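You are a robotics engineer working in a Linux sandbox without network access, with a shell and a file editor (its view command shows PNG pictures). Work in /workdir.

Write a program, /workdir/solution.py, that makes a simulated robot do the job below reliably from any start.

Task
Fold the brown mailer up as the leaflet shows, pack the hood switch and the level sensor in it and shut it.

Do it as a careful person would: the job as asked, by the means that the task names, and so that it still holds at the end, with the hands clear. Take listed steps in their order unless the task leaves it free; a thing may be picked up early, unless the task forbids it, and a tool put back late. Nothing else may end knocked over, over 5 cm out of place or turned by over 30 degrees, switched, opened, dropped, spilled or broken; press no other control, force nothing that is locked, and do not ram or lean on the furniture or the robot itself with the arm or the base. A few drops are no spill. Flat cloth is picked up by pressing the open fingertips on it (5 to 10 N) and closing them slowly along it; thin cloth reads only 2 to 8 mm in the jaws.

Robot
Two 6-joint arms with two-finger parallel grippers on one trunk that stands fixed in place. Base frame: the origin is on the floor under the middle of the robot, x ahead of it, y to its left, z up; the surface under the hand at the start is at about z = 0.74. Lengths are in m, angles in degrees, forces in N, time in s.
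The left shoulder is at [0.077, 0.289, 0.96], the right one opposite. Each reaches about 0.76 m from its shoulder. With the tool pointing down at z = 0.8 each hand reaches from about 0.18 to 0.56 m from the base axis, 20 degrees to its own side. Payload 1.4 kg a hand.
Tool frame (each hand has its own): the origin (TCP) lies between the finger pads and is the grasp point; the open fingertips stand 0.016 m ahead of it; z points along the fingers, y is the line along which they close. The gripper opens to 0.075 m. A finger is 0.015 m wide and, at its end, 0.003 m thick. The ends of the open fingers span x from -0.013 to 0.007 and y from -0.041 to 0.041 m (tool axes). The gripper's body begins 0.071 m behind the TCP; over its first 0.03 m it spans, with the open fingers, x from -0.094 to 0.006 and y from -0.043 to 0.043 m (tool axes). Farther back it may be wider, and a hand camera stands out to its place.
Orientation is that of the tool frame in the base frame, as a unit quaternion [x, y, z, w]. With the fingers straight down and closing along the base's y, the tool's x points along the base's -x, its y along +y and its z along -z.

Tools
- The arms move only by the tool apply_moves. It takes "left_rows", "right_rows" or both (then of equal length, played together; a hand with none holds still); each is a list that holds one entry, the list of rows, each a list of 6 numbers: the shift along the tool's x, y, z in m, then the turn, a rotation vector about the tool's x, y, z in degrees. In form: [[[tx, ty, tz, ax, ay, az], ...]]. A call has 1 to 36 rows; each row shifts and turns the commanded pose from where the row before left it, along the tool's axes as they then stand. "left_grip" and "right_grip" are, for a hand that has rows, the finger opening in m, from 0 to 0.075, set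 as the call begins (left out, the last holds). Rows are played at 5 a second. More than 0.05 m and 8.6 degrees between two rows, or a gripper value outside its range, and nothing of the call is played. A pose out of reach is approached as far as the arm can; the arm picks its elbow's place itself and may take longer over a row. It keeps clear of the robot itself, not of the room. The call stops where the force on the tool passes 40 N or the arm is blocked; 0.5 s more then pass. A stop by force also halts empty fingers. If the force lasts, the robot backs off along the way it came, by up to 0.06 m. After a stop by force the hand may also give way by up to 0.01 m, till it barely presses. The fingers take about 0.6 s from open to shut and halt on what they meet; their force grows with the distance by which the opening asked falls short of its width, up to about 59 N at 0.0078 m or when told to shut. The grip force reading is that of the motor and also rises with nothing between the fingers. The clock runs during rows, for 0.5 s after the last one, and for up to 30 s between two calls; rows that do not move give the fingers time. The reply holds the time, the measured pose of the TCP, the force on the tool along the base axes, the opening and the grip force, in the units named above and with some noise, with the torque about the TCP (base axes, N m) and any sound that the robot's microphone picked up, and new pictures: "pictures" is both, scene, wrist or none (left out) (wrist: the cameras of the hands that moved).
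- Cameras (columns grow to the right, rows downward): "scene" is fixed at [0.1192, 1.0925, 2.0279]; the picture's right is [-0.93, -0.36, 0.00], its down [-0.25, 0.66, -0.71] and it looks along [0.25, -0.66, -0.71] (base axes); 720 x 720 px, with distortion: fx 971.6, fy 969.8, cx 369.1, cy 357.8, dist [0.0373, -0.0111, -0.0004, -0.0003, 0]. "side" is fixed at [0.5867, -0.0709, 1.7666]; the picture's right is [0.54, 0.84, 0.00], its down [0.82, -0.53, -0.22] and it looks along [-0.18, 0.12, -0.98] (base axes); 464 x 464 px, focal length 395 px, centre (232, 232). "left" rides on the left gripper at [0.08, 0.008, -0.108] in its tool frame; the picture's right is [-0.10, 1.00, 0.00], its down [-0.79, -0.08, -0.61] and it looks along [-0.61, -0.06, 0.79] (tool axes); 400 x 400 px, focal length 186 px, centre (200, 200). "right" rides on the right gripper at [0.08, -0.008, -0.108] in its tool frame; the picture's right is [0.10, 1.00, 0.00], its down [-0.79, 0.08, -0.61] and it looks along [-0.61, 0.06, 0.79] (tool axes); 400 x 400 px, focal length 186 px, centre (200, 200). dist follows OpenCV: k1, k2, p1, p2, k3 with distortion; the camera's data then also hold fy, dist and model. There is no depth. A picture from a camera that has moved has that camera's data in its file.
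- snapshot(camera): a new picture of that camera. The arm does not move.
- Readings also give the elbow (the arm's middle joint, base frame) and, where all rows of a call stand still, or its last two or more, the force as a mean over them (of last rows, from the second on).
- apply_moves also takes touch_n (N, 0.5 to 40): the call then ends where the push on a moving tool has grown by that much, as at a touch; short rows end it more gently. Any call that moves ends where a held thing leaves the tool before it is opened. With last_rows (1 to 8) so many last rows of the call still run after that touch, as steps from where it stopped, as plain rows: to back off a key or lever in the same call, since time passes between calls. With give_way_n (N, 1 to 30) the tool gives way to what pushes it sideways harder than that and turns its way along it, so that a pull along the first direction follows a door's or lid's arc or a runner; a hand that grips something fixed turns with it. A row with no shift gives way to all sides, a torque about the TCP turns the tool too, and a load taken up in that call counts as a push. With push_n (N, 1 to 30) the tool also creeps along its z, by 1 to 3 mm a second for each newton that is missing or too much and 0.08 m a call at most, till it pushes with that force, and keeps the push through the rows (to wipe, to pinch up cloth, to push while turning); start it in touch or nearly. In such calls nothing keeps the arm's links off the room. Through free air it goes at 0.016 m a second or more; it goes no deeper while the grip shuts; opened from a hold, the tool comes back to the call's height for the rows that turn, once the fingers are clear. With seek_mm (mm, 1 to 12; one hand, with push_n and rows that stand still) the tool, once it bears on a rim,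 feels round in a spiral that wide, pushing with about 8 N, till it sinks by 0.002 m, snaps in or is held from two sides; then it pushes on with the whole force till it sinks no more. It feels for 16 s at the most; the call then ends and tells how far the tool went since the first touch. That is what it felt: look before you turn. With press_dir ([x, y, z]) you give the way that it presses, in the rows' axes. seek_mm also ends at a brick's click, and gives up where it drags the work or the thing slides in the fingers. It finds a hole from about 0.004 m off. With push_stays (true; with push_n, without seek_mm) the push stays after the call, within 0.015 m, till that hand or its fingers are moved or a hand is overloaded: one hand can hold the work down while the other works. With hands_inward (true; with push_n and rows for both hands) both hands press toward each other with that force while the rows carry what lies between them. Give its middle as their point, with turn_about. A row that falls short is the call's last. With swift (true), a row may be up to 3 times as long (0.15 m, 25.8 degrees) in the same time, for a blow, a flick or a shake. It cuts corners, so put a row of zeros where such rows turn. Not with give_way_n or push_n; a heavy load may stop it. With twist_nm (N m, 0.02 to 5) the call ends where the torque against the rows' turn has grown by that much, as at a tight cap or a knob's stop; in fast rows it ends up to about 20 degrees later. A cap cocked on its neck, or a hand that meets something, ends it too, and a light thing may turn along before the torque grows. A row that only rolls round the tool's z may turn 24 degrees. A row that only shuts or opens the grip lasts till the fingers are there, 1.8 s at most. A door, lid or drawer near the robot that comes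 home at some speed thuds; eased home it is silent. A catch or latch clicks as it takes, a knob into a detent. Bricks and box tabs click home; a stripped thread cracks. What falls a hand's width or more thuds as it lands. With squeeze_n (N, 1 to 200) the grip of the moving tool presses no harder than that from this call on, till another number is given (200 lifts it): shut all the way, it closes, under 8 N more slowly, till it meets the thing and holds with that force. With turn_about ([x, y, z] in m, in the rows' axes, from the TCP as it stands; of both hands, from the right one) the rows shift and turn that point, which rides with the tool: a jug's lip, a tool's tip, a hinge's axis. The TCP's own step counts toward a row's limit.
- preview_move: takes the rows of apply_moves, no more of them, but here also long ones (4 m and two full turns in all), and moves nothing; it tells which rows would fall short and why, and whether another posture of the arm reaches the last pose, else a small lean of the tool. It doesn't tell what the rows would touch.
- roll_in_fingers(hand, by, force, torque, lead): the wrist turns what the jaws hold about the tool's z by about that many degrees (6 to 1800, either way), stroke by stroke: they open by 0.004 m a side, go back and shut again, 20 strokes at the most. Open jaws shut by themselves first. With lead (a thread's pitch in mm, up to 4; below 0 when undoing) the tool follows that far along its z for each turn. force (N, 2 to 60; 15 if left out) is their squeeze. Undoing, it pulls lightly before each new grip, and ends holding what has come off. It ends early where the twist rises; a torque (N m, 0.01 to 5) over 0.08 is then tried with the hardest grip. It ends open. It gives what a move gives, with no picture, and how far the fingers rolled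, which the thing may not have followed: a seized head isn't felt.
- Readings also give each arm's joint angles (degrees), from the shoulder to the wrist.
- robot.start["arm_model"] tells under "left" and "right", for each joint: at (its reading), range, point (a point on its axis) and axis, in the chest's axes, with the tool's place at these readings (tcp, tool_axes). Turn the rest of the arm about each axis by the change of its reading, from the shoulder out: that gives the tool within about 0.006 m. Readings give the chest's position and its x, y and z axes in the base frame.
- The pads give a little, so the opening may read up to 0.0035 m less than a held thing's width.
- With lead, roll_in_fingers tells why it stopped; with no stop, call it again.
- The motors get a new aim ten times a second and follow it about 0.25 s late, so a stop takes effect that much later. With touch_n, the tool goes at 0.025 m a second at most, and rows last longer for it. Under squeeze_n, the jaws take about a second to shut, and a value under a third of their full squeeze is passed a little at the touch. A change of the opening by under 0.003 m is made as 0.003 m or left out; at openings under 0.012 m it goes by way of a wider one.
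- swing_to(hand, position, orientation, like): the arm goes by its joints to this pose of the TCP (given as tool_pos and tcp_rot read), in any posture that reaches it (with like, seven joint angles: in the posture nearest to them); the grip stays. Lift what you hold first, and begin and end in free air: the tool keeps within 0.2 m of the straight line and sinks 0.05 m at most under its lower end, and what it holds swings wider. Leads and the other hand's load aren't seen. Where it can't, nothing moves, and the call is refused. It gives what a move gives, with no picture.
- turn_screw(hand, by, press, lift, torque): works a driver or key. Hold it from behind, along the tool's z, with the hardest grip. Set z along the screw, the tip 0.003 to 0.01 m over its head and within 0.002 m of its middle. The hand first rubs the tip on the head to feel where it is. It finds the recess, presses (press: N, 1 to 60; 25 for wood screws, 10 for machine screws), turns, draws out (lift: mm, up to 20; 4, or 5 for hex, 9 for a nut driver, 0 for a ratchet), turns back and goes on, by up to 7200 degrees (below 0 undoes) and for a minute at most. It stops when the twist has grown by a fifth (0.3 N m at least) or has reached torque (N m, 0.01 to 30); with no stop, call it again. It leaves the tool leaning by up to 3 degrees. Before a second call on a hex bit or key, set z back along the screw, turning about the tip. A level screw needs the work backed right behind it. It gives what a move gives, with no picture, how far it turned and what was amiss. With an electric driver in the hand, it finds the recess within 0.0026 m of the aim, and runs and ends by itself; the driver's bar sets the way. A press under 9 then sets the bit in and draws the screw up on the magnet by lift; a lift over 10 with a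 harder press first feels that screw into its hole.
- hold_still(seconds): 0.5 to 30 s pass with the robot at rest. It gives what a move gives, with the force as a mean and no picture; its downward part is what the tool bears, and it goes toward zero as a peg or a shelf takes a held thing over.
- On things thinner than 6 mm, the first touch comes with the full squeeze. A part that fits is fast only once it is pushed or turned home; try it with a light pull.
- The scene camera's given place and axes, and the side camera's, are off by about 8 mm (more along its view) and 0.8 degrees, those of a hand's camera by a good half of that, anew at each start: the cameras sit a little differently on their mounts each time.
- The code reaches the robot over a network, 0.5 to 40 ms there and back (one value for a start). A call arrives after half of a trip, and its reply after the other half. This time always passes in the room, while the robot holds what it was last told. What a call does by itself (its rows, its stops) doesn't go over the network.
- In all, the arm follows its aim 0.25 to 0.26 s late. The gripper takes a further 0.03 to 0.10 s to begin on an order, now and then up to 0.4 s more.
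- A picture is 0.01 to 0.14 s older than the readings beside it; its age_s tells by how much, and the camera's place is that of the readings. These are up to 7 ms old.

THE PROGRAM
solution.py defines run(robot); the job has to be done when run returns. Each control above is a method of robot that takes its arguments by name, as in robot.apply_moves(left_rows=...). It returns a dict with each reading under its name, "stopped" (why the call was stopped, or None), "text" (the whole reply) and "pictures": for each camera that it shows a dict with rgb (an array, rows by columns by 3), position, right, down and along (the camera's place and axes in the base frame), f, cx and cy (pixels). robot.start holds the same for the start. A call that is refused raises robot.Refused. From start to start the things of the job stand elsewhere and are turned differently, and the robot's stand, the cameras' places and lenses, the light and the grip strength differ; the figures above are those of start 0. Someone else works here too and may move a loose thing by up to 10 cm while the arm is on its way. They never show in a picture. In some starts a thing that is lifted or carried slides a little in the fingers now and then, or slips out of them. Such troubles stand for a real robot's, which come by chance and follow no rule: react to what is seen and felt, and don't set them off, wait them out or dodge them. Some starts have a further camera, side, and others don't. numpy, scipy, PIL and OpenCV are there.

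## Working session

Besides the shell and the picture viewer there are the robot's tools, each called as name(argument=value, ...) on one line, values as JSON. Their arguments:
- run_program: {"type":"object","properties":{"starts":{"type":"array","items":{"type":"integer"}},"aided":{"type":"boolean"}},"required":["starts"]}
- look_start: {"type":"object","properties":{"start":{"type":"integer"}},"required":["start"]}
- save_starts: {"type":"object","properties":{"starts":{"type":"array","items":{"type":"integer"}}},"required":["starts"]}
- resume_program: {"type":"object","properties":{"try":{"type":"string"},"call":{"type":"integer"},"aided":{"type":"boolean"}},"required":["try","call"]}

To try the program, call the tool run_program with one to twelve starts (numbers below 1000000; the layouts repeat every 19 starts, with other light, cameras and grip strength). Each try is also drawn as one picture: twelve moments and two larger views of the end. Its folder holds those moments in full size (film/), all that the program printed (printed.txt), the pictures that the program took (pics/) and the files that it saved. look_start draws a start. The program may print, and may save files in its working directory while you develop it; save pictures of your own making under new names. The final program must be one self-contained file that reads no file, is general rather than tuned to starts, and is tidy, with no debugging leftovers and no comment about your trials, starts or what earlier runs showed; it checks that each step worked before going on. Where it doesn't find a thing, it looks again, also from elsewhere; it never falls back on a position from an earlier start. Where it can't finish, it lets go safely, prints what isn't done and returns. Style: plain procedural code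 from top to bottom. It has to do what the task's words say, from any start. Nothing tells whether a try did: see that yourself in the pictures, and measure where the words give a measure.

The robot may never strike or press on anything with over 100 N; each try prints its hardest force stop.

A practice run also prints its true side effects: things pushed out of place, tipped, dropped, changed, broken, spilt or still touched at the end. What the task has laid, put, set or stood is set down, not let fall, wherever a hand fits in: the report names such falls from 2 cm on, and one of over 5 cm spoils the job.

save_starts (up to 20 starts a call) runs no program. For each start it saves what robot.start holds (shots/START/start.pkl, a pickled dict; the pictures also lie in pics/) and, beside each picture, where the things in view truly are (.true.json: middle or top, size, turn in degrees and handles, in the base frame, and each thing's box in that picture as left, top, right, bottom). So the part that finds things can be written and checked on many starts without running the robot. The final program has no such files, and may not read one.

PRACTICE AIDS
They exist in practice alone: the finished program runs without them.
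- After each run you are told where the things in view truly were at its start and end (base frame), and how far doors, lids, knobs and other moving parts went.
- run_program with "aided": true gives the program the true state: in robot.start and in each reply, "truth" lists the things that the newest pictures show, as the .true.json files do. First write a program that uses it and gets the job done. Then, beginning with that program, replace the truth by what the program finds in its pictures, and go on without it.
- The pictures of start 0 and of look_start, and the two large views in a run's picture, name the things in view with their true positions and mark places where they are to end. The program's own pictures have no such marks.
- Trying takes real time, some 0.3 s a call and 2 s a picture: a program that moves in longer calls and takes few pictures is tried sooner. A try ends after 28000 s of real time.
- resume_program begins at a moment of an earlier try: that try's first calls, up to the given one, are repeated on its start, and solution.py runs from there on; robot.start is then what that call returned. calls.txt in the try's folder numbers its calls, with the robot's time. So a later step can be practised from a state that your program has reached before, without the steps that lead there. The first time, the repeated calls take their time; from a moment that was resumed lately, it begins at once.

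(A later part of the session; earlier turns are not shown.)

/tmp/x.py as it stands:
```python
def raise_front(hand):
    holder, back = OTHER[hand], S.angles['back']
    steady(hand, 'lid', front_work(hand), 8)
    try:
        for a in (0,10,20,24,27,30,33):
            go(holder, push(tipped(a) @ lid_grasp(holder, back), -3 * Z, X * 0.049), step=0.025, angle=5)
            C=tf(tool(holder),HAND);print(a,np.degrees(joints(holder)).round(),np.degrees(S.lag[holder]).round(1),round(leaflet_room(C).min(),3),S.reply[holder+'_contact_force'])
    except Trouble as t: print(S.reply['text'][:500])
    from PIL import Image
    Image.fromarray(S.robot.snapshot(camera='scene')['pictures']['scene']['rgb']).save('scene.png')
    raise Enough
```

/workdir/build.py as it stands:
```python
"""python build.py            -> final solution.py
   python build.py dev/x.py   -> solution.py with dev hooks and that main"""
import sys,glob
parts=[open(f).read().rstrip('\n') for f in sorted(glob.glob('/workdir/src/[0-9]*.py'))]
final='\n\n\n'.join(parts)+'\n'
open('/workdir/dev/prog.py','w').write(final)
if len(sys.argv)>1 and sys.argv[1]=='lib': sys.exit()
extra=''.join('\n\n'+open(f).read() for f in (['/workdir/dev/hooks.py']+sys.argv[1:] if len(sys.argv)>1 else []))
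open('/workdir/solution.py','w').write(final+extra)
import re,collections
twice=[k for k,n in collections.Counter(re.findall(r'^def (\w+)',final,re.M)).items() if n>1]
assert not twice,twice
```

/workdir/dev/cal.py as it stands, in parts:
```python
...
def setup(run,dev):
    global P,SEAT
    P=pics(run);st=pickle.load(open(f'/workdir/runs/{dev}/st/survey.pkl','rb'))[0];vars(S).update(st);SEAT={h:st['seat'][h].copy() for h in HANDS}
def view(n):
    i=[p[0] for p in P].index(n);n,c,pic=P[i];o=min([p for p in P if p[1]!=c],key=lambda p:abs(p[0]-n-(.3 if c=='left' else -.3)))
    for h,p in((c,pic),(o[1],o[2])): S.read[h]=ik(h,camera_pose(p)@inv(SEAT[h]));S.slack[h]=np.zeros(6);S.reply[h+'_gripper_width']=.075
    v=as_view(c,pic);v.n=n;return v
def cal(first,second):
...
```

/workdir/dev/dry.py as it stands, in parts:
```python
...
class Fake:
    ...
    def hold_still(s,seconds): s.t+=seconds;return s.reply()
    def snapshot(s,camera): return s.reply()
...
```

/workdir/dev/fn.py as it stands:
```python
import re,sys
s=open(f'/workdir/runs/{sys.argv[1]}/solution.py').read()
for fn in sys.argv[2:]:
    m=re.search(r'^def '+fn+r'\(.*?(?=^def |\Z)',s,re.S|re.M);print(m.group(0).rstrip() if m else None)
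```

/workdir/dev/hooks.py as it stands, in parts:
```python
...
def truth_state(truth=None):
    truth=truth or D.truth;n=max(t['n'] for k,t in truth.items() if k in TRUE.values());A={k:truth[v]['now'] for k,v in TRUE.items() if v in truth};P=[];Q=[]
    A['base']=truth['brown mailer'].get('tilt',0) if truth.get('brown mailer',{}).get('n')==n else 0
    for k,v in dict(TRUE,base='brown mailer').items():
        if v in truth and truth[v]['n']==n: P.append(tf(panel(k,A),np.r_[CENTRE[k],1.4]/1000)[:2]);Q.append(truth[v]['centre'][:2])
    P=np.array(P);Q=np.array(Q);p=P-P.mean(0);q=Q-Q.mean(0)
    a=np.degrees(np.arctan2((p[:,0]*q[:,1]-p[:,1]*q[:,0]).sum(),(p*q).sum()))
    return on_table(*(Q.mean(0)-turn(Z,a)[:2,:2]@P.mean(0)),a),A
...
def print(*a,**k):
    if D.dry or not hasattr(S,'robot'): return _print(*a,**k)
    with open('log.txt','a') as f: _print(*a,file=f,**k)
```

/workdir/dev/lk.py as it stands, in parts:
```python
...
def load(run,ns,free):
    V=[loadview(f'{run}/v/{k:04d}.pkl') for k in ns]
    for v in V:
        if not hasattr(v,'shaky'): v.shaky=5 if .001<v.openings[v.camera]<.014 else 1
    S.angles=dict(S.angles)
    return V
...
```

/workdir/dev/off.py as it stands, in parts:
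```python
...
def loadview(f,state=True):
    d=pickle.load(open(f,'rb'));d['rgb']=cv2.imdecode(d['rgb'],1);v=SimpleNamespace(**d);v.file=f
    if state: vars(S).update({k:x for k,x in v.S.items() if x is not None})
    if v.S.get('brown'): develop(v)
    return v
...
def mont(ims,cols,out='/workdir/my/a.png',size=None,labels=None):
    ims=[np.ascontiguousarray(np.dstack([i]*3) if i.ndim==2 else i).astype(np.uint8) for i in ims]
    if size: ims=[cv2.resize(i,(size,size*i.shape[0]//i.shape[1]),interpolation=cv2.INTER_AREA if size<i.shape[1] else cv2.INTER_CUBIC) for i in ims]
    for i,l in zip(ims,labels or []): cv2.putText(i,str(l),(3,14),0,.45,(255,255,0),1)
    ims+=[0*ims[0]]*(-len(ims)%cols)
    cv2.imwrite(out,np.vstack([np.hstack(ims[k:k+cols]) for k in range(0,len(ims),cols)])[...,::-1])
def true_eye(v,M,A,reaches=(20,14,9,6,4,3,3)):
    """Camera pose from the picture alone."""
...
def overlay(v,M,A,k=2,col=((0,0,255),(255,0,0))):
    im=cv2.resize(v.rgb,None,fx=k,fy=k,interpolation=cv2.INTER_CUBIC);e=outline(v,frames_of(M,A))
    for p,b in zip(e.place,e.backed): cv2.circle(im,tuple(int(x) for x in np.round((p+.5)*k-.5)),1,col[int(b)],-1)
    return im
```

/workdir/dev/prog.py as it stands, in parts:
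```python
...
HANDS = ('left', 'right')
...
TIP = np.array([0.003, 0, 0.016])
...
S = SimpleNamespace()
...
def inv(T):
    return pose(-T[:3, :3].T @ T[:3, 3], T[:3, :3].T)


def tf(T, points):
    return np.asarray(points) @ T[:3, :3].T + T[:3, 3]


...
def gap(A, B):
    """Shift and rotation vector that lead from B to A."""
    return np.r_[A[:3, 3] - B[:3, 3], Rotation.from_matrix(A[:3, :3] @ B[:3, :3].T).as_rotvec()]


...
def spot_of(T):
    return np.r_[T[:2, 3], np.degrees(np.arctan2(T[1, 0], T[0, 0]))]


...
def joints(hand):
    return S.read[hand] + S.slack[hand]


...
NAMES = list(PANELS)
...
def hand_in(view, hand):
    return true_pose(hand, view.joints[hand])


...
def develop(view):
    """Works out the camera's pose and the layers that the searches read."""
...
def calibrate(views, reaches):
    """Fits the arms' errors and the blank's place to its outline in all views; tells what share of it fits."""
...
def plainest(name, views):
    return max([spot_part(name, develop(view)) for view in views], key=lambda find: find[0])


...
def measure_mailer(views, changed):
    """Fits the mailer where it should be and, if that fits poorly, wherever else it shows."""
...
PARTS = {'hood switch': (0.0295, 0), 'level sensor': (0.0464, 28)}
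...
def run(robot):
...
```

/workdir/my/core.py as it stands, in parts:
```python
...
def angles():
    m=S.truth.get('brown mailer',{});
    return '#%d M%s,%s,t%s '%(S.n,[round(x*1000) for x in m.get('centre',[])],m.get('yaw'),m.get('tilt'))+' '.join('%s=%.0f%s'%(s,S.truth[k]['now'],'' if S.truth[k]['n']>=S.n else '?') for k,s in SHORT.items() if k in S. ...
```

```bash
cd /workdir && sed -n '/-- lid/,$p' runs/124_start136/log.txt | cut -c1-130; sed -n '/-- lid/,$p' runs/124_start142/log.txt | cut -c1-130; python - <<'E'
import pickle,numpy as np
np.set_printoptions(precision=1,suppress=True)
for s in(136,142):
    d=pickle.load(open('/tmp/cal%d.pkl'%s,'rb'))
    for h in d['tips']: print(s,h,*(np.array(d['tips'][h])*1000))
E
grep -v '^  ' runs/124_start136/log.txt | sed -n '/-- back/,/-- packh/p' | cut -c1-120
```

```text
-- lidl 530
#536 813s  0.68 [399 -47 10] e[-1 -1 0.3] rw=89/83
#551 837s lid 0.78 [400 -46 10] e[0 -4 0.3] lid=20/21 rt=94/90 ri=85/89
  #553 l [-13 -21 209] [57 -22 210] L39 w70.1/0 F -8 8 -4 
  #555 l [-10 -14 168] [60 -13 167] L37 w70.1/0 F 0 0 3 
  #557 l [-18 -17 156] [52 -17 156] L38 w70.1/0 F 9 -8 2 
  #559 l [-30 -18 139] [40 -17 139] L38 w70.1/1 F 7 -8 1  lid=30 tuck=71
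  #561 l [-40 -19 120] [21 -19 119] L38 w60.2/0 F 7 -6 2  lid=34 tuck=89
  #563 l [-36 -20 108] [14 -19 108] L39 w50.2/1 F 1 1 7  lid=37 tuck=103
  #565 l [-28 -20 101] [16 -19 102] L39 w43.8/1 F -1 1 7  lid=40 tuck=117
  #567 l [-30 -22 96] [14 -21 97] L39 w44.0/2 F -2 4 8  lid=44 tuck=120
  #569 l [-29 -22 83] [15 -22 87] L39 w44.0/3 F 1 1 10  lid=53 tuck=128
  #571 l [-30 -23 79] [14 -22 86] L40 w44.0/2 F 6 -5 2  lid=55
  #573 l [-31 -24 73] [12 -23 83] L42 w44.2/2 F 3 -4 4  lid=60
  #575 l [-33 -24 65] [9 -23 79] L43 w44.2/3 F 1 0 7  lid=66
  #577 l [-33 -25 62] [8 -22 78] L44 w44.2/4 F 7 -7 0  lid=68
  #580 l [-35 -25 59] [5 -22 77] L46 w44.2/3 F 3 -1 6  lid=70 tuck=123
#595 892s lid 0.76 [400 -46 10] e[-0 -1 0.6] lid=91/89 ri=85/89
The mailer is folded, packed and shut.
-- lidr 454
#460 720s  0.87 [398 35 -13] e[-3 -0 -0.2]
#475 743s lid 0.82 [397 32 -14] e[-2 -0 -0.1] lid=23/24 lt=94/90 li=85/89
  #477 r [44 19 195] [-25 18 195] L37 w69.8/0 F -6 -8 -3 
  #479 r [47 11 164] [-23 12 164] L37 w69.8/0 F -1 0 3 
  #481 r [38 13 149] [-32 13 150] L37 w69.8/0 F 7 7 2 
  #483 r [25 14 129] [-44 14 130] L37 w69.8/0 F 7 7 1  lid=31 tuck=72
  #485 r [13 12 111] [-47 12 112] L37 w59.8/0 F 3 3 2  lid=36 tuck=86
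  #487 r [8 13 101] [-42 12 101] L38 w49.9/2 F -1 -1 6  lid=42 tuck=97
  #489 r [11 13 93] [-33 13 92] L38 w44.0/1 F -3 0 6  lid=45 tuck=116
  #491 r [8 14 90] [-36 14 90] L38 w44.3/2 F 1 -3 10  lid=47
  #493 r [7 14 88] [-37 14 85] L38 w44.0/2 F 4 4 4  lid=50
  #495 r [2 14 81] [-42 15 75] L38 w44.0/3 F 1 1 9  lid=60
  #497 r [3 13 80] [-40 14 75] L38 w44.0/3 F -5 -2 10 
  #499 r [1 14 76] [-42 14 69] L38 w44.3/3 F 2 5 5  lid=66 tuck=114
  #501 r [0 14 74] [-43 14 63] L39 w44.3/4 F 3 5 2  lid=69
#516 790s lid 0.82 [397 29 -14] e[-3 1 -0.2] lid=91/86
The mailer is folded, packed and shut.
136 left [-70.2  -7.9 114.5] [-79.9  -3.6 129.2] [-80.1  -3.8 129.5] [-80.6  -3.2 130.1] [-79.9  -3.8 128.9] [-79.8  -3.6 129.3] [-79.9  -3.5 129.5]
136 right [-74.6  13.1 124.2] [-78.   19.6 142.1] [-74.7  13.1 124.2] [-74.9  13.1 123.6] [-74.6  13.2 124. ] [-74.6  13.1 124.3]
142 left [-71.8 -12.2 120.7] [-71.5 -12.3 121.4] [-68.6 -10.2 117.3] [-71.7 -12.2 121.6] [-71.7 -12.3 122. ] [-71.7 -12.2 121.9]
142 right [-80.4  11.5 127.3] [-80.2  11.5 127.4] [-71.8  14.7 114.1] [-80.6  11.6 127.9] [-80.5  11.5 127.7]
-- backr 75
#90 118s rbe 0.96 [343 83 -8] e[2 -1 0.4] F=0/5 B=0/5 rfe=0/6 rbe=0/6 ro=0/5
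trying again, since the hinge "right back ear" stands at only 6 degrees
#104 133s B,rbe,B,rbe 0.95 [343 83 -8] e[2 -2 0.4] F=0/5 B=0/5 rfe=0/5 rbe=0/6 ro=0/6
#119 166s rbe 0.94 [343 85 -8] e[2 -2 0.4] F=0/5 B=-0/5 rfe=0/5 rbe=16/25 ro=0/7 rt=0/-4
#133 193s B 0.89 [343 86 -7] e[2 -2 0.5] F=0/4 rfe=0/5 rbe=15/19 rw=0/4 ro=-0/6
#147 226s B,rw 0.77 [347 88 -7] e[2 -2 0.4] lbe=-11/-12 rfe=1/6 rbe=-5/-5 rw=-17/-13 ro=1/6
-- frontr 147
#150 229s  0.76 [347 88 -7] e[3 -1 0.3] rfe=1/7 ro=1/7 rt=0/-4
#158 238s  0.68 [340 91 9] e[2 -1 0.5] B=81/81 lid=5/5 lfe=1/7 rt=0/-9 ri=-0/-5
#161 242s base 0.74 [342 94 10] e[2 0 0.1] base=24/24 B=74/75 lfe=1/12 lbe=-8/-7 ro=0/6 rt=0/-6
#176 276s F 0.75 [337 96 10] e[2 1 0.5] base=0/-0 F=86/83 B=85/84 lid=2/2 lfe=-12/-12 rfe=-9/-8
-- earsr 176
#181 284s  0.73 [414 43 -1] e[2 4 0.8]
#191 307s rfe 0.79 [414 45 -1] e[3 1 0.3] F=82/82 rfe=82/81
#201 331s rbe 0.80 [414 45 -1] e[3 1 0.4] lw=-0/5 rbe=97/85 rw=-17/-21
-- earsl 201
#207 337s  0.79 [414 45 -1] e[2 -1 0.4] rbe=97/84 ro=0/7 rt=0/-7
#215 348s  0.75 [418 -57 -3] e[1 -3 0.4] B=87/87 lid=1/5 rfe=82/78 rbe=97/82 rw=-4/-2
#225 372s lfe 0.80 [417 -57 -3] e[1 -3 0.2] lfe=88/87 lw=-1/3 rbe=97/83
#235 395s lbe 0.78 [417 -57 -3] e[1 -3 0.2] lbe=97/98 lw=-1/3 rbe=97/85 rw=-4/0 ri=-0/4
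-- sidel 235
#239 398s  0.79 [418 -57 -3] e[2 -3 0.3] rbe=97/84 ri=-0/5
#249 418s F 0.79 [423 -60 -4] e[2 -3 0.3] F=87/87 lw=-1/3 rfe=82/77 rbe=97/85 rw=-4/1 ri=-0/5
#255 430s  0.76 [423 -63 -5] e[-0 -1 0.2] B=86/87 lo=10/9 lt=6/7 li=5/7 rbe=97/85 rw=-4/1
#278 464s lt 0.80 [423 -64 -6] e[3 -5 0.2] B=90/90 lw=-1/4 lt=90/88 rbe=97/87 rw=-3/3 ri=-0/4
-- sider 278
#284 471s  0.74 [424 -64 -6] e[0 -2 0.7] lbe=89/89 lo=90/89 li=89/89 rfe=82/77 rbe=97/86 rw=-10/-6
#292 482s  0.81 [414 45 -0] e[1 1 0.5] rbe=97/85
#298 493s  0.75 [411 49 0] e[1 2 0.7] ro=9/8 rt=5/5 ri=4/5
#321 528s rt 0.75 [408 52 1] e[2 2 0.4] rw=-10/-6 rt=90/88
-- packh 321
```

```bash
cd /workdir && cat > /tmp/t.py <<'E'
__name__='x'
exec(open('/workdir/dev/cal.py').read())
setup('123_start142','124_start142');vars(S).update(pickle.load(open('/tmp/cal142.pkl','rb')))
st=pickle.load(open('/workdir/runs/124_start142/st/packh.pkl','rb'))[0]
S.angles,S.fixed,S.M=st['angles'],st['fixed'],st['M']
for ns in([351,353,354],[405,406],[478,479],[482,483],[489],[506,507],[510,511],[523,524],[551,552],[555,556],[562],[565,566],[576,577],[579,580],[582,583],[593,594],[634,635]):
    vs=[view(n) for n in ns];sh=measure_mailer(vs,());print(ns,'%.2f'%sh,spot_of(S.M),*[(v.camera[0],(tf(inv(S.M)@hand_in(v,v.camera),TIP)*1000).round()) for v in vs])
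for n in(360,368,472,478,491,499,501,507):
    v=develop(view(n));name=list(PARTS)[v.camera=='right'];pl,T=plainest(name,[v]);print(n,tf(hand_in(v,v.camera),TIP),round(pl,2),T[:3,3],np.degrees(v.joints[v.camera]).round())
E
python /tmp/t.py; grep -n snapshot runs/123_start136/calls.txt | tail -34 | head -8
```

```text
[351, 353, 354] 0.72 [ 0.421 -0.058 -2.362] ('l', array([-35., 118., 216.])) ('l', array([-19., 174., 159.])) ('r', array([ 49., -66.,  72.]))
[405, 406] 0.80 [ 0.422 -0.058 -1.832] ('l', array([-18., 168., 161.])) ('r', array([ -20., -168.,  161.]))
[478, 479] 0.84 [ 0.422 -0.059 -1.499] ('l', array([ 16., 517.,   2.])) ('r', array([ -20., -168.,  159.]))
[482, 483] 0.79 [ 0.421 -0.058 -1.982] ('l', array([-2., 29., 85.])) ('r', array([ -18., -169.,  159.]))
[489] 0.76 [ 0.422 -0.061 -1.934] ('r', array([-29.,  34., 119.]))
[506, 507] 0.83 [ 0.42  -0.06  -2.549] ('l', array([-22., 171., 160.])) ('r', array([ -55., -446.,    0.]))
[510, 511] 0.81 [ 0.421 -0.059 -2.093] ('l', array([-21., 171., 160.])) ('r', array([ -5., -30.,  81.]))
[523, 524] 0.83 [ 0.419 -0.063 -0.304] ('l', array([-12., 174., 157.])) ('r', array([ -23., -165.,  161.]))
[551, 552] 0.91 [ 0.417 -0.064 -0.159] ('l', array([-21., 170., 158.])) ('r', array([  3., -21.,   5.]))
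[555, 556] 0.78 [ 0.403 -0.188  8.598] ('l', array([ 38., 291., 158.])) ('r', array([25., 93., 82.]))
[562] 0.86 [ 0.405 -0.193  7.36 ] ('r', array([-25.,  34., 120.]))
[565, 566] 0.80 [ 0.403 -0.192  7.073] ('l', array([-23., 168., 158.])) ('r', array([ -22., -123.,  163.]))
[576, 577] 0.87 [ 0.404 -0.191  6.793] ('l', array([-44., 115., 211.])) ('r', array([ -40., -115.,  210.]))
[579, 580] 0.82 [ 0.405 -0.192  6.963] ('l', array([-23., 173., 158.])) ('r', array([ -27., -121.,  160.]))
[582, 583] 0.84 [ 0.404 -0.191  7.003] ('l', array([-21., 170., 159.])) ('r', array([ -28., -120.,  159.]))
[593, 594] 0.85 [ 0.404 -0.191  6.856] ('l', array([-42., 113., 210.])) ('r', array([ -40., -116.,  210.]))
[634, 635] 0.83 [ 0.406 -0.191  7.222] ('l', array([-19., 169., 160.])) ('r', array([ -27., -122.,  161.]))
481:481 786.2 s snapshot
486:486 794.8 s snapshot
487:487 794.8 s snapshot
499:499 816.1 s snapshot
501:501 818.7 s snapshot
502:502 818.7 s snapshot
523:523 852.7 s snapshot
524:524 852.7 s snapshotTraceback (most recent call last):
  File "/tmp/t.py", line 9, in <module>
    v=develop(view(n));name=list(PARTS)[v.camera=='right'];pl,T=plainest(name,[v]);print(n,tf(hand_in(v,v.camera),TIP),round(pl,2),T[:3,3],np.degrees(v.joints[v.camera]).round())
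                                                                ~~~~~~~~^^^^^^^^^^
  File "/workdir/dev/prog.py", line 866, in plainest
    return max([spot_part(name, develop(view)) for view in views], key=lambda find: find[0])
                ~~~~~~~~~^^^^^^^^^^^^^^^^^^^^^
  File "/workdir/dev/prog.py", line 851, in spot_part
    usable = (sample(view.clear, places) > 0.9) & (table_room(grid) > 0.008) & (leaflet_room(grid) > 0)
                                                   ~~~~~~~~~~^^^^^^
  File "/workdir/dev/prog.py", line 810, in table_room
    return (points @ S.table[0].T - S.table[1]).min(-1)
                     ^^^^^^^
AttributeError: 'types.SimpleNamespace' object has no attribute 'table'
```

```bash
cd /workdir && sed -n '/-- packh/,/-- tuck/p' runs/124_start136/log.txt | cut -c1-140; python dev/fn.py 123_start136 go travel push pinch; python - <<'E'
import glob,pickle,re
for f in sorted(glob.glob('runs/1[12]*/log.txt')):
    L=[l for l in open(f) if 'STOP' in l or 'SHORT' in l]
    if not L: continue
    try: M=pickle.load(open(f.replace('log.txt','moves.pkl'),'rb'))
    except: continue
    for l in L:
        n=int(l.split()[0][1:]);m=[m for m in M if m['n']<n]
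        if m and int(f.split('/')[1][:3])>=116: print(f.split('/')[1],l[:5],re.findall(r'row \d+ \(\w+|at \d+ N|SHORT',l),'after',m[-1]['n'],m[-1]['who'])
E
```

```text
-- packh 321
  #326 r [-114 -450 213] [-113 -375 213] L1 w75.0/0 F -8 3 -5  rfe=89 rbe=89 ro=90 ri=90
  #328 l [-10 385 140] [-45 452 142] L11 w75.0/0 F -7 -3 -1 
  #331 l [30 443 53] [-42 419 54] L37 w75.0/0 F -9 0 1 
  #333 l [24 449 3] [-46 423 4] L37 w75.0/0 F 1 -1 3 
  #335 l [6 443 3] [-27 430 3] L37 w35.4/28 F -1 0 4 
#338 552s  0.75 [408 52 0] e[1 3 1.1]
#342 560s  0.81 [408 52 0] e[2 3 0.5]
#348 571s  0.72 [406 54 -0] e[-1 -4 -0.2] lid=-2/-6 tuck=-0/-4
labels 216 0.04
-- packl 348
  #350 l [-107 270 215] [-107 345 217] L1 w75.0/0 F -7 0 -4 
  #352 r [-38 -556 134] [-4 -489 134] L11 w75.0/0 F -8 3 -1 
  #355 r [-15 -561 42] [18 -494 42] L32 w75.0/0 F 1 -1 3 
#356 STOP stopped in row 4 (right hand): the force on the tool passed its limit at 40 N (the readings are from after the
  #357 r [-11 -563 4] [22 -496 4] L34 w74.9/0 F -1 0 3 
trying again, since stopped in row 4 (right hand): the force on the tool passed its limit at 40 N (the readings are from after the stop); th
#367 590s  0.65 [406 54 -0] e[1 -0 0.4]
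  #369 l [-107 269 214] [-105 344 213] L1 w75.0/0 F -8 -1 -4 
  #371 r [-35 -554 136] [-1 -487 136] L12 w75.0/0 F -7 4 -1 
  #374 r [-16 -560 42] [20 -494 42] L32 w75.0/0 F 0 -2 4 
#375 STOP stopped in row 4 (right hand): the force on the tool passed its limit at 40 N (the readings are from after the
  #376 r [-11 -563 4] [25 -498 4] L34 w74.9/0 F -2 1 2 
trying again, since stopped in row 4 (right hand): the force on the tool passed its limit at 40 N (the readings are from after the stop); th
#386 612s  0.66 [406 54 -0] e[1 0 0.4]
  #388 l [-107 268 214] [-106 343 214] L1 w75.0/0 F -7 -2 -4 
  #390 r [-35 -554 136] [-1 -487 136] L12 w75.0/0 F -8 4 -2 
  #393 r [-15 -561 42] [19 -494 41] L32 w75.0/0 F -1 -1 2 
  #395 r [-8 -564 4] [26 -497 4] L34 w74.9/0 F -4 3 15 
  #397 r [7 -556 5] [28 -515 5] L36 w46.6/26 F -1 1 6 
#400 629s  0.70 [406 54 -0] e[1 -4 0.0]
#404 636s  0.73 [406 54 -0] e[2 -5 0.0] tuck=-0/-4
#410 645s  0.75 [406 54 1] e[1 -4 0.1] lid=-1/-6 tuck=-0/-5
labels 763 -0.008
-- tuckr 410
def go(hand, *way, step=0.012, angle=6, rest=1, width=None, squeeze=None):
    """At the work."""
    move({hand: map(in_room, way)}, step, angle, rest, width, squeeze)
def travel(hand, *way, width=None):
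    """Through free air."""
    move({hand: map(in_room, way)}, width=width, squeeze=None if width is None else 200)
def push(G, force, point=None, torque=0):
    """The pose with a torque and a force that acts at that point, or else at the fingertips."""
    lever = (tf(G, TIP) if point is None else point) - G[:3, 3]
    return G, np.r_[force, np.cross(lever, force) + torque]
def pinch(hand, what, rows=2):
    grip(hand, 0, rows)
    if opening(hand) > 0.005:
        grip(hand)
    if not 0.0012 < opening(hand) < 0.007:
        raise Trouble('the %s hand did not get hold of the %s' % (hand, what))


# ---------------------------------------------------------------- looking
119_start66 #111  ['row 9 (left', 'at 40 N'] after 110 ['go', 'raise_front', 'insist']
119_start73 #140  ['row 5 (right'] after 139 ['travel', 'push_ear', 'fold_ears']
120_start36 #104  ['row 4 (left'] after 103 ['go', 'raise_front', 'insist']
122_start89 #281  ['row 6 (left', 'at 49 N'] after 279 ['go', 'lock_side', 'fold_side']
124_start136 #356  ['row 4 (right', 'at 40 N'] after 355 ['pick', 'put_in', 'pack']
124_start136 #375  ['row 4 (right', 'at 40 N'] after 374 ['pick', 'put_in', 'pack']
```

```bash
cd /workdir && cat > /tmp/t.py <<'E'
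exec(open('/workdir/dev/off.py').read())
ims=[]
for run,ns in(('124_start136',(59,60,62,63,65,66,68,69,71,72,74,75,535,536,548,550,551)),('124_start142',(50,51,56,57,459,460))):
  for n in ns:
    v=loadview(f'/workdir/runs/{run}/v/%04d.pkl'%n);M,A=truth_state(v.truth)
    st=pickle.load(open(glob.glob(f'/workdir/runs/{run}/st/back*.pkl')[0],'rb'))[0]
    for k in('offset','mount','stand','seat','errors'): setattr(S,k,st[k])
    if n<100: S.M=st['M']
    A={**S.angles,**A};develop(v);P0=M@inv(S.M)@v.pose
    P,med,k,dil=true_eye(v,M,A);tip=lambda P: tf(inv(M)@P@inv(S.mount[v.camera]),TIP)
    print(run[-3:],n,v.camera,v.focal[0],'tip true-believed',((tip(P)-tip(P0))*1000).round(1),'rot',np.degrees(gap(P,P0)[3:]).round(1),'med %.2f dil %.2f'%(med,dil))
    if n in(62,63,550,548) and '136' in run: ims.append(overlay(v,M,A)[:480])
mont(ims,2,'/tmp/c136.png',size=700)
E
python /tmp/t.py
```

```text
136 59 left 186.5 tip true-believed [ 0.9 -2.3 -2.8] rot [ 0.7  0.5 -0.3] med 0.15 dil -0.02
136 60 right 186.5 tip true-believed [ 2.3 -2.6 -5.4] rot [0.6 0.6 0.1] med 0.17 dil -0.01
136 62 left 186.5 tip true-believed [ 1.3 -0.4 -3.3] rot [0.5 0.6 0.1] med 0.13 dil -0.01
136 63 right 186.5 tip true-believed [ 1.  -2.9 -6. ] rot [ 0.5  0.6 -0.1] med 0.16 dil 0.01
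136 65 left 186.5 tip true-believed [ 0.8 -1.5 -3.4] rot [ 0.7  0.2 -0.3] med 0.15 dil -0.00
136 66 right 186.5 tip true-believed [ 1.7 -1.7 -5.3] rot [0.4 0.4 0.2] med 0.17 dil 0.00
136 68 left 186.5 tip true-believed [ 0.4 -0.5 -3.3] rot [0.8 0.3 0.1] med 0.13 dil -0.02
136 69 right 186.5 tip true-believed [ 1.5 -2.  -4.3] rot [0.6 0.4 0.3] med 0.16 dil -0.01
136 71 left 186.5 tip true-believed [ 0.8 -0.3 -3. ] rot [0.7 0.2 0.1] med 0.13 dil -0.02
136 72 right 186.5 tip true-believed [ 1.  -1.8 -4.7] rot [ 0.3  0.5 -0.2] med 0.14 dil -0.01
136 74 left 186.5 tip true-believed [ 1.  -1.5 -3.7] rot [ 0.4  0.1 -0. ] med 0.17 dil -0.01
136 75 right 186.5 tip true-believed [ 1.3 -1.4 -3.6] rot [0.2 0.5 0.1] med 0.16 dil -0.01
136 535 left 186.5 tip true-believed [-1.7 -3.3 -5.2] rot [ 0.3 -0.   0.4] med 0.57 dil -0.01
136 536 right 186.5 tip true-believed [ 0.  -4.6 -4.5] rot [-0.6 -0.   0.3] med 0.59 dil -0.02
136 548 left 186.5 tip true-believed [-0.7 -2.3 -3.8] rot [ 0.5  0.2 -0.3] med 0.52 dil -0.01
136 550 left 186.5 tip true-believed [-1.4 -4.  -3.5] rot [ 1.8  0.1 -0.6] med 0.81 dil 0.00
136 551 right 186.5 tip true-believed [-3.5 -0.6 -3.4] rot [ 0.5  0.  -0.7] med 0.67 dil -0.02
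142 50 left 186.5 tip true-believed [-0.3 -0.4  0.1] rot [-0.  -0.3  0.1] med 0.12 dil -0.01
142 51 right 186.5 tip true-believed [-0.6  0.3  0.3] rot [ 0.  -0.2 -0.1] med 0.11 dil 0.00
142 56 left 186.5 tip true-believed [-0.4  0.4  0.3] rot [-0.1 -0.4 -0.1] med 0.11 dil -0.01
142 57 right 186.5 tip true-believed [ 0.5  0.3 -1.1] rot [-0.3 -0.7 -0.4] med 0.27 dil 0.01
142 459 left 186.5 tip true-believed [-2.2  0.8 -0.1] rot [-0.  -0.5  0.1] med 0.47 dil -0.01
142 460 right 186.5 tip true-believed [-3.7  1.9  0.2] rot [-0.4 -0.7 -0.1] med 0.42 dil -0.01
```

View /tmp/c136.png

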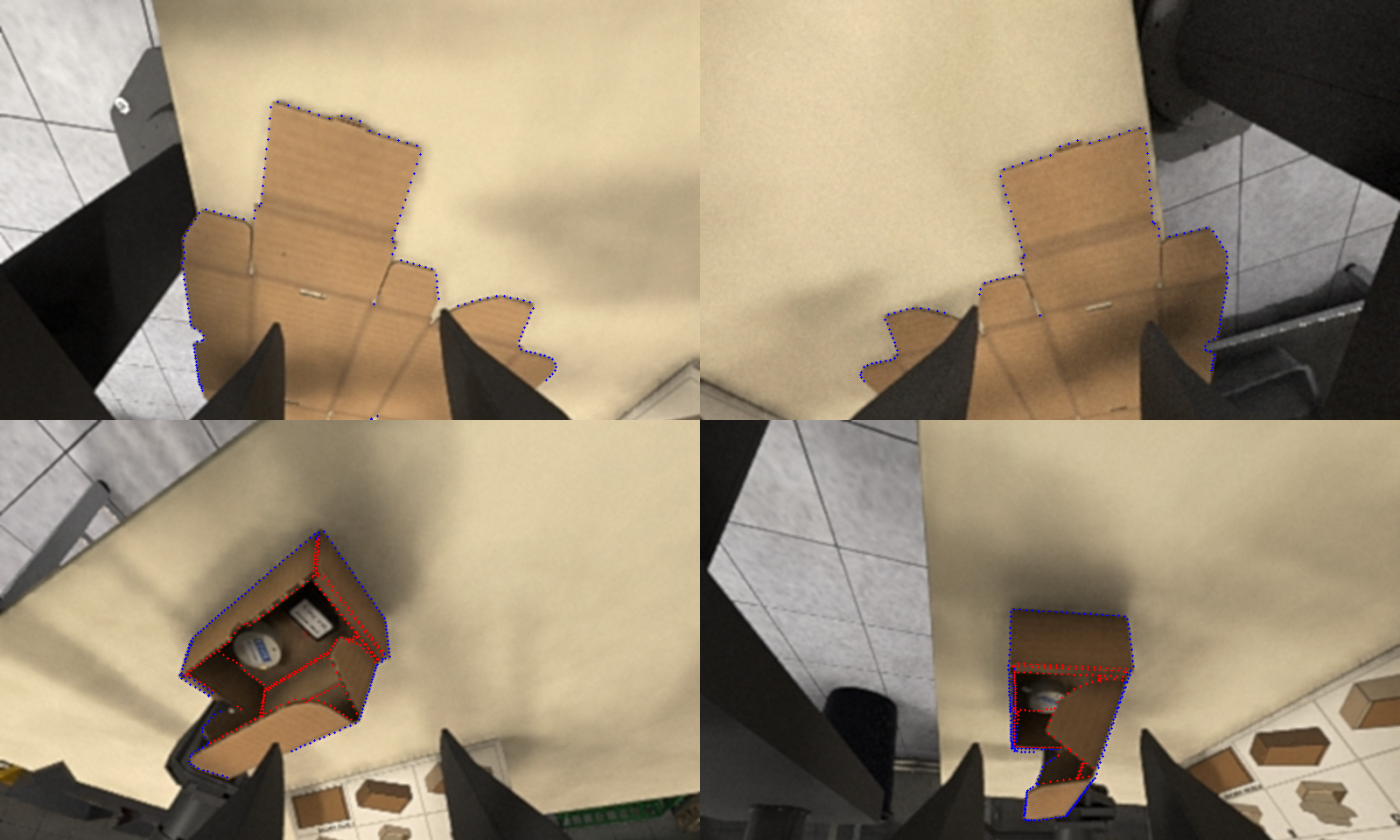

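```bash
cd /workdir && cat > /tmp/t.py <<'E'
exec(open('/workdir/dev/off.py').read())
for run in ['124_start136','124_start142']+[r.split('/')[-1] for r in sorted(glob.glob('/workdir/runs/122_*'))]:
    st,n0,_=pickle.load(open(glob.glob(f'/workdir/runs/{run}/st/back*.pkl')[0],'rb'))
    looks=pickle.load(open(f'/workdir/runs/{run}/looks.pkl','rb'));last=max(max(l[0]) for l in looks if max(l[0])<n0)
    fs=sorted(glob.glob(f'/workdir/runs/{run}/v/*.pkl'));num=lambda f:int(f[-8:-4])
    vs=[loadview(f) for f in fs if last<num(f)<=n0]
    later=[loadview(f) for f in fs if n0<num(f)<n0+130][::2];later=[v for v in later if v.shaky==1]
    eyes=[]
    for v in later:
        vars(S).update({k:x for k,x in v.S.items() if x is not None});M,A=truth_state(v.truth);S.M=M;eyes.append(true_eye(v,M,{**S.angles,**A})[0])
    vars(S).update(st);out=[run[4:],'maxang %.1f'%max(map(abs,S.angles.values()))]
    for k in(0,1):
        if k: S.angles=dict.fromkeys(NAMES,0.);out.append('| %.2f'%calibrate(vs,(20,12,8,5,3,3)))
        for h in HANDS:
            e=np.array([tf(P@inv(S.mount[h]),TIP)-tf(hand_in(v,h),TIP) for v,P in zip(later,eyes) if v.camera==h])*1000
            out.append('%s z %5.1f'%(h[0],np.median(e[:,2])))
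    print(*out)
E
time python /tmp/t.py
```

```text
start136 maxang 8.5 l z  -3.0 r z  -6.3 | 0.96 l z  -0.1 r z  -1.0
start142 maxang 1.1 l z  -0.5 r z   0.3 | 0.96 l z  -0.6 r z  -0.0
start100 maxang 2.7 l z  -2.7 r z  -2.4 | 0.96 l z   0.0 r z  -0.0
start104 maxang 1.1 l z  -0.1 r z  -0.0 | 0.96 l z  -0.4 r z  -0.2
start107 maxang 1.3 l z  -0.8 r z  -0.5 | 0.97 l z  -0.1 r z   0.1
start112 maxang 1.3 l z  -1.0 r z  -1.3 | 0.98 l z   0.0 r z  -0.4
start116 maxang 1.5 l z  -0.6 r z   0.5 | 0.95 l z  -0.4 r z  -0.2
start120 maxang 3.0 l z   0.9 r z  -0.3 | 0.95 l z  -0.7 r z  -0.7
start87 maxang 1.2 l z  -0.7 r z  -1.3 | 0.95 l z  -0.6 r z  -0.6
start89 maxang 1.9 l z  -0.3 r z   1.2 | 0.98 l z  -0.5 r z   0.2
start90 maxang 1.4 l z  -0.6 r z   0.1 | 0.95 l z  -0.2 r z  -0.2
start91 maxang 2.3 l z  -1.6 r z  -0.6 | 0.97 l z  -0.2 r z   0.3
start94 maxang 2.6 l z   0.1 r z   0.2 | 0.97 l z   0.1 r z  -0.4
start99 maxang 1.4 l z  -0.3 r z  -1.0 | 0.97 l z  -0.4 r z  -0.6
real	0m37.848s
user	0m44.607s
sys	0m0.478s
```

```bash
cd /workdir && cat > /tmp/t.py <<'E'
exec(open('/workdir/dev/off.py').read())
L=lambda n:cv2.imread(f'/workdir/runs/123_start142/pics/{n}.png')[...,::-1]
ims=[L('360_left')[90:170,160:240],L('472_left')[90:170,160:240],L('478_left')[140:220,150:230],L('482_left')[140:220,150:230],L('489_right')[90:170,165:245]]
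for run in ['124_start136','124_start142']+[r.split('/')[-1] for r in sorted(glob.glob('/workdir/runs/12[12]_*'))]:
    M=pickle.load(open(f'/workdir/runs/{run}/moves.pkl','rb'))
    ms=[m for m in M if m['who'][1]=='put_in' and m['gf']>10];print(run[4:],*['%.1f'%(m['w']*1000) for m in ms],end='; ')
    if len(ims)<12:
        v=loadview(f'/workdir/runs/{run}/v/%04d.pkl'%(ms[0]['n']-(2 if ms[0]['h']=='left' else 1)));ims.append(v.rgb[135:215,150:230] if v.camera=='left' else v.rgb[135:215,170:250])
mont(ims,4,'/tmp/d142.png',size=320)
E
python /tmp/t.py
```

```text
start136 35.4 35.4 35.2 46.6 46.6 46.6; start142 29.5 29.5 29.5 45.9 45.9 45.9; start101 29.3 29.3 29.3 46.4 46.4 46.4; start102 29.5 29.5 29.5 46.6 46.6 46.6; start103 29.3 29.3 29.3 46.6 46.6 46.6; start85; Traceback (most recent call last):
  File "/tmp/t.py", line 8, in <module>
    v=loadview(f'/workdir/runs/{run}/v/%04d.pkl'%(ms[0]['n']-(2 if ms[0]['h']=='left' else 1)));ims.append(v.rgb[135:215,150:230] if v.camera=='left' else v.rgb[135:215,170:250])
                                                  ~~^^^
IndexError: list index out of range
```

View /tmp/d142.png

```text
The path /tmp/d142.png does not exist. Please provide a valid path.
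```

```bash
cd /workdir && sed -i 's/if len(ims)<12:/if len(ims)<12 and ms:/; s/for m in ms\],end/for m in ms[::3]],end/' /tmp/t.py && python /tmp/t.py;  python dev/fn.py 123_start136 spot_part plainest
```

```text
start136 35.4 46.6; start142 29.5 45.9; start101 29.3 46.4; start102 29.5 46.6; start103 29.3 46.6; start85; start86 35.1 46.7; start88 35.0 46.7; start92 29.1 46.5; start93 35.2 46.7; start95 29.4 46.8; start96 29.1 46.8; start97 35.7 46.7; start98 35.0 46.5; start100 29.3 46.7; start104 29.4 46.7; start107 35.1 46.6; start112 35.3 46.5; start116 29.4 46.3; start120 29.2 47.0; start87 29.4 46.5; start89 29.2 46.1; start90 29.2 46.6; start91 29.3 46.7; start94 28.8 46.8; start99 35.4 46.9; def spot_part(name, view):
    """How plainly and where the switch's black-framed label or the sensor's blue bar shows."""
    switch, dark = name == 'hood switch', np.float32(view.light < np.median(view.light) - 0.6)
    layer = view.light if switch else 2.5 * np.minimum(view.hue + 9 * dark, S.brown[view.camera] - 0.4)

    def contrast(tries):
        def level(length, width, caution=0, image=layer):
            values = sample(image, pixels(view, placed(tries, ring(length, width))))
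            return values.mean(1) + caution * values.std(1)

        if switch:
            return np.minimum(level(0.029, 0.013, -1), level(0.08, 0.065) + 0.1) - level(0.044, 0.027, 0.6)
        framed = level(0.021, 0.006, 0, view.light) - level(0.034, 0.018, -1, view.light)
        return level(0.034, 0.018) - level(0.021, 0.006) - np.maximum(framed - 0.1, 0)

    grid = table_grid(np.arange(0.12, 0.8, 0.003), np.arange(-0.7, 0.7, 0.003), 0.016)
    places = pixels(view, grid)
    usable = (sample(view.clear, places) > 0.9) & (table_room(grid) > 0.008) & (leaflet_room(grid) > 0)
    seen = sample(layer, places)
    mark = np.float32(np.clip(np.median(np.r_[seen[usable], 0]) - seen - (0.5 if switch else 0.1), 0, 1) * usable)
    mark = cv2.GaussianBlur(mark, (0, 0), 5 if switch else 2) - cv2.GaussianBlur(mark, (0, 0), 12)
    mark *= cv2.erode(np.uint8(usable), np.ones((9, 9))) / np.linalg.norm(grid - view.pose[:3, 3], axis=-1)
    finds = []
    for _ in range(4):
        p = grid.reshape(-1, 3)[mark.argmax()]
        finds.append(search(contrast, np.r_[p[:2], 0], (0.025, 0.025, 100), 1500))
        mark[np.linalg.norm(grid - p, axis=-1) < 0.05] = -1
    best, plain = max(finds, key=lambda find: find[1])
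    return plain, on_table(*best)
def plainest(name, views):
    return max([spot_part(name, develop(view)) for view in views], key=lambda find: find[0])


# ---------------------------------------------------------------- moves in the mailer's frame
```

View /tmp/d142.png

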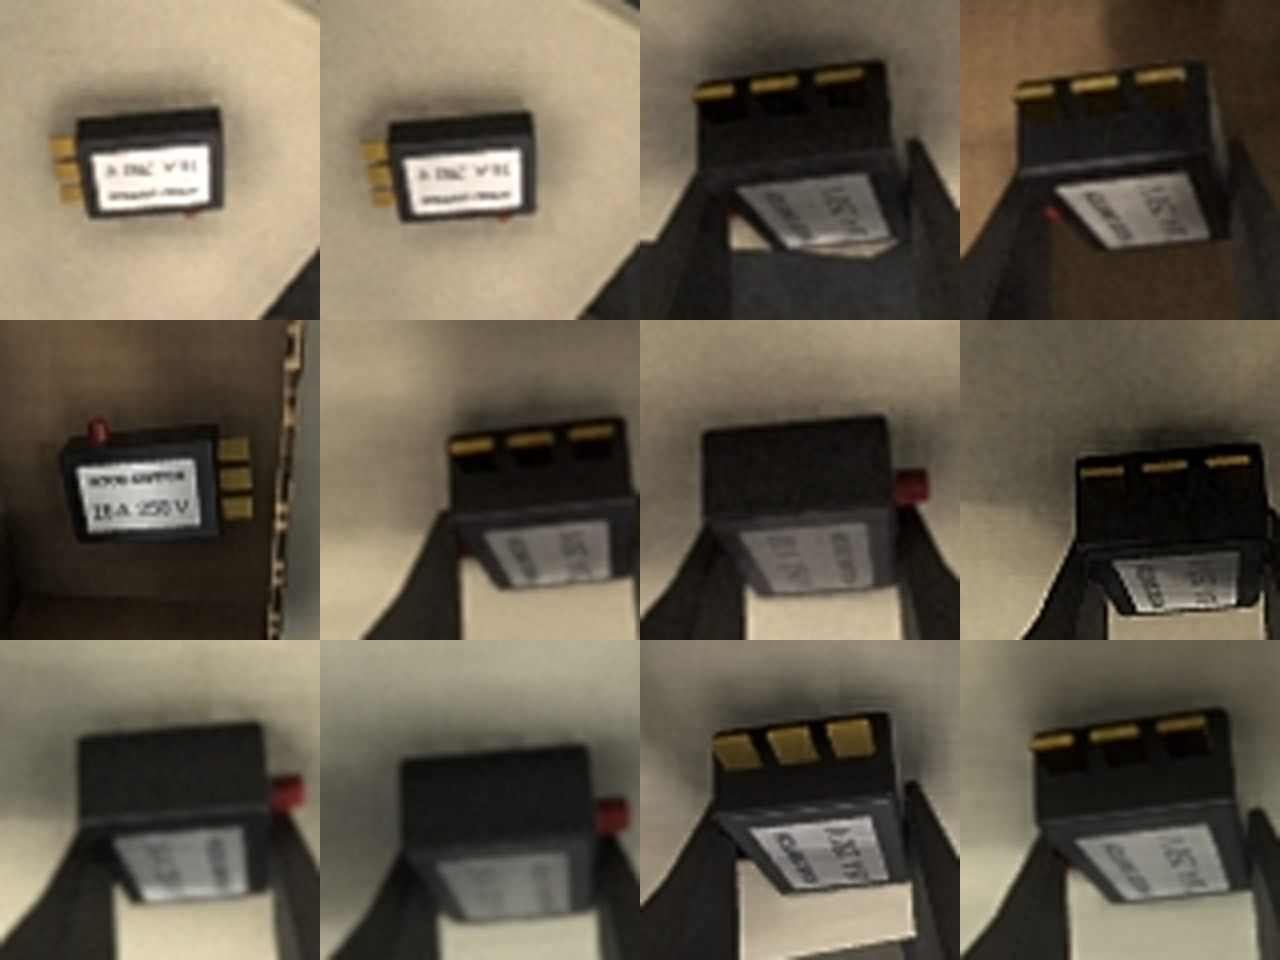

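```bash
cd /workdir && sed -n '318,326p;420,432p' runs/123_start142/calls.txt | tr '\n' ';' ; cat > solution.py <<'E'
def run(robot):
    r = robot.start
    print({k: v for k, v in r.items() if k.startswith('left')})
    r = robot.hold_still(seconds=1)
    print(r['left_gripper_width'], r['left_gripper_force'])
    r = robot.snapshot(camera='left')
    print([t for t in r['truth'] if 'hood' in t['name']])
E
```

```text
318 544.4 s apply_moves;319 544.4 s snapshot;320 547.9 s apply_moves;321 549.4 s apply_moves;322 553.7 s apply_moves;323 555.1 s apply_moves;324 556.0 s apply_moves;325 559.8 s apply_moves;326 559.8 s snapshot;420 746.4 s apply_moves;421 750.7 s apply_moves;422 752.0 s apply_moves;423 753.1 s apply_moves;424 756.8 s apply_moves;425 756.8 s snapshot;426 759.9 s apply_moves;427 761.4 s apply_moves;428 764.5 s apply_moves;429 768.1 s apply_moves;430 768.1 s snapshot;431 768.1 s snapshot;432 773.0 s apply_moves;
```

resume_program(try="123_start142", call=336, aided=true)

```text
start 142: the program ran to its end; ended at 586 s after 2 calls; force stops 0; side effects: none; picture: runs/125_start142/film.png
truly, at the start (base frame, m): brown mailer middle [0.463, -0.087, 0.741], turned -104.0 degrees; hood switch middle [0.57, 0.149, 0.748], turned -113.0 degrees; brown mailer inside top [0.467, -0.088, 0.743], turned -104.0 degrees; level sensor middle [0.437, -0.504, 0.748], turned -78.0 degrees; brown mailer right front ear middle [0.365, -0.172, 0.741], turned to -0.0 degrees (shut 90.0, open 0.0); brown mailer right inner wall middle [0.421, -0.259, 0.741], turned to -0.0 degrees (shut 90.0, open 0.0); brown mailer right wall top middle [0.428, -0.23, 0.741], turned to -0.0 degrees (shut 90.0, open 0.0); brown mailer right outer wall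 middle [0.436, -0.2, 0.741], turned to -0.0 degrees (shut 90.0, open 0.0); brown mailer front wall middle [0.389, -0.069, 0.741], turned to 0.0 degrees (shut 90.0, open 0.0); brown mailer right back ear middle [0.511, -0.208, 0.741], turned to 0.0 degrees (shut 90.0, open 0.0); brown mailer back wall middle [0.537, -0.105, 0.741], turned to -0.0 degrees (shut 90.0, open 0.0); brown mailer right lid wing middle [0.588, -0.216, 0.741], turned to 0.0 degrees (shut 90.0, open 0.0); brown mailer left front ear middle [0.415, 0.034, 0.741], turned to -0.0 degrees (shut 90.0, open 0.0); brown mailer left outer wall middle [0.49, 0.026, 0.741], turned to -0.0 degrees (shut 90.0, open 0.0); brown mailer lid middle [0.61, -0.122, 0.741], turned to -0.0 degrees (shut 90.0, open 0.0); brown mailer left back ear middle [0.56, -0.001, 0.741], turned to 0.0 degrees (shut 90.0, open 0.0)
truly, at the end (base frame, m): brown mailer middle [0.423, -0.06, 0.741], turned -92.0 degrees; hood switch middle [0.461, 0.448, 0.748], turned -69.0 degrees; brown mailer inside top [0.427, -0.06, 0.743], turned -92.0 degrees; level sensor middle [0.437, -0.504, 0.748], turned -78.0 degrees; brown mailer right lid wing middle [0.469, -0.158, 0.844], turned to 0.2 degrees (shut 90.0, open 0.0); brown mailer right wall top middle [0.421, -0.145, 0.797], turned to 84.7 degrees (shut 90.0, open 0.0); brown mailer right front ear middle [0.393, -0.144, 0.768], turned to 89.4 degrees (shut 90.0, open 0.0); brown mailer right outer wall middle [0.421, -0.149, 0.769], turned to 89.5 degrees (shut 90.0, open 0.0); brown mailer right inner wall middle [0.421, -0.141, 0.77], turned to 94.5 degrees (shut 90.0, open 0.0); brown mailer right back ear middle [0.448, -0.146, 0.767], turned to 89.4 degrees (shut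 90.0, open 0.0); brown mailer tuck flap middle [0.472, -0.062, 0.915], turned to -0.0 degrees (shut 90.0, open 0.0); brown mailer lid middle [0.472, -0.062, 0.844], turned to -0.5 degrees (shut 90.0, open 0.0); brown mailer front wall middle [0.374, -0.059, 0.769], turned to 89.4 degrees (shut 90.0, open 0.0); brown mailer back wall middle [0.472, -0.062, 0.769], turned to 90.5 degrees (shut 90.0, open 0.0); brown mailer left lid wing middle [0.478, 0.035, 0.844], turned to -9.4 degrees (shut 90.0, open 0.0); brown mailer left outer wall middle [0.426, 0.028, 0.769], turned to 89.5 degrees (shut 90.0, open 0.0)
truly, parts that move: brown mailer right front ear turns from 90 (shut) to 0 (open) degrees: -0 at the start, -26.8 to 148.9 on the way, 89.4 at the end; brown mailer right inner wall turns from 90 (shut) to 0 (open) degrees: -0 at the start, -0 to 111.3 on the way, 94.5 at the end; brown mailer right wall top turns from 90 (shut) to 0 (open) degrees: -0 at the start, -0 to 98.6 on the way, 84.7 at the end; brown mailer right outer wall turns from 90 (shut) to 0 (open) degrees: -0 at the start, -0 to 90.5 on the way, 89.5 at the end; brown mailer front wall turns from 90 (shut) to 0 (open) degrees: 0 at the start, 0 to 92.9 on the way, 89.4 at the end; brown mailer right back ear turns from 90 (shut) to 0 (open) degrees: 0 at the start, -27.1 to 171.1 on the way, 89.4 at the end; brown mailer back wall turns from 90 (shut) to 0 (open) degrees: -0 at the start, -0 to 146.7 on the way, 90.5 at the end; brown mailer right lid wing turns from 90 (shut) to 0 (open) degrees: 0 at the start, -0.1 to 0.9 on the way, 0.2 at the end
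{'left_tool_pos': [0.4501, 0.4598, 0.7952], 'left_tcp_rot': [0.521, 0.809, -0.167, 0.213], 'left_contact_force': [-4.3, -8.9, 23.8], 'left_mean force': [-2.92, -8.32, 23.08], 'left_moment': [3.66, 0.48, 0.91], 'left_gripper_width': 0.0, 'left_gripper_force': 2.0, 'left_joint angles': [-28.8, 46.4, 0.0, 82.9, 56.6, 59.1, -96.0], 'left_elbow': [0.245, 0.4019, 1.1419], "left joints allow a turn about the tool's z of": [10.0, -220.0]}
0.0 1.6
[{'name': 'hood switch', 'centre': [0.461, 0.448, 0.748], 'size': [0.057, 0.036, 0.016], 'yaw': -69.0, 'tilt': 0, 'foot_top_z': [0.74, 0.756]}]
```

```bash
cd /workdir && python build.py && ls runs | tail -2; ls runs/125*/pics | tail -4
```

```text
124_start142
125_start142
382_left.json
382_left.png
```

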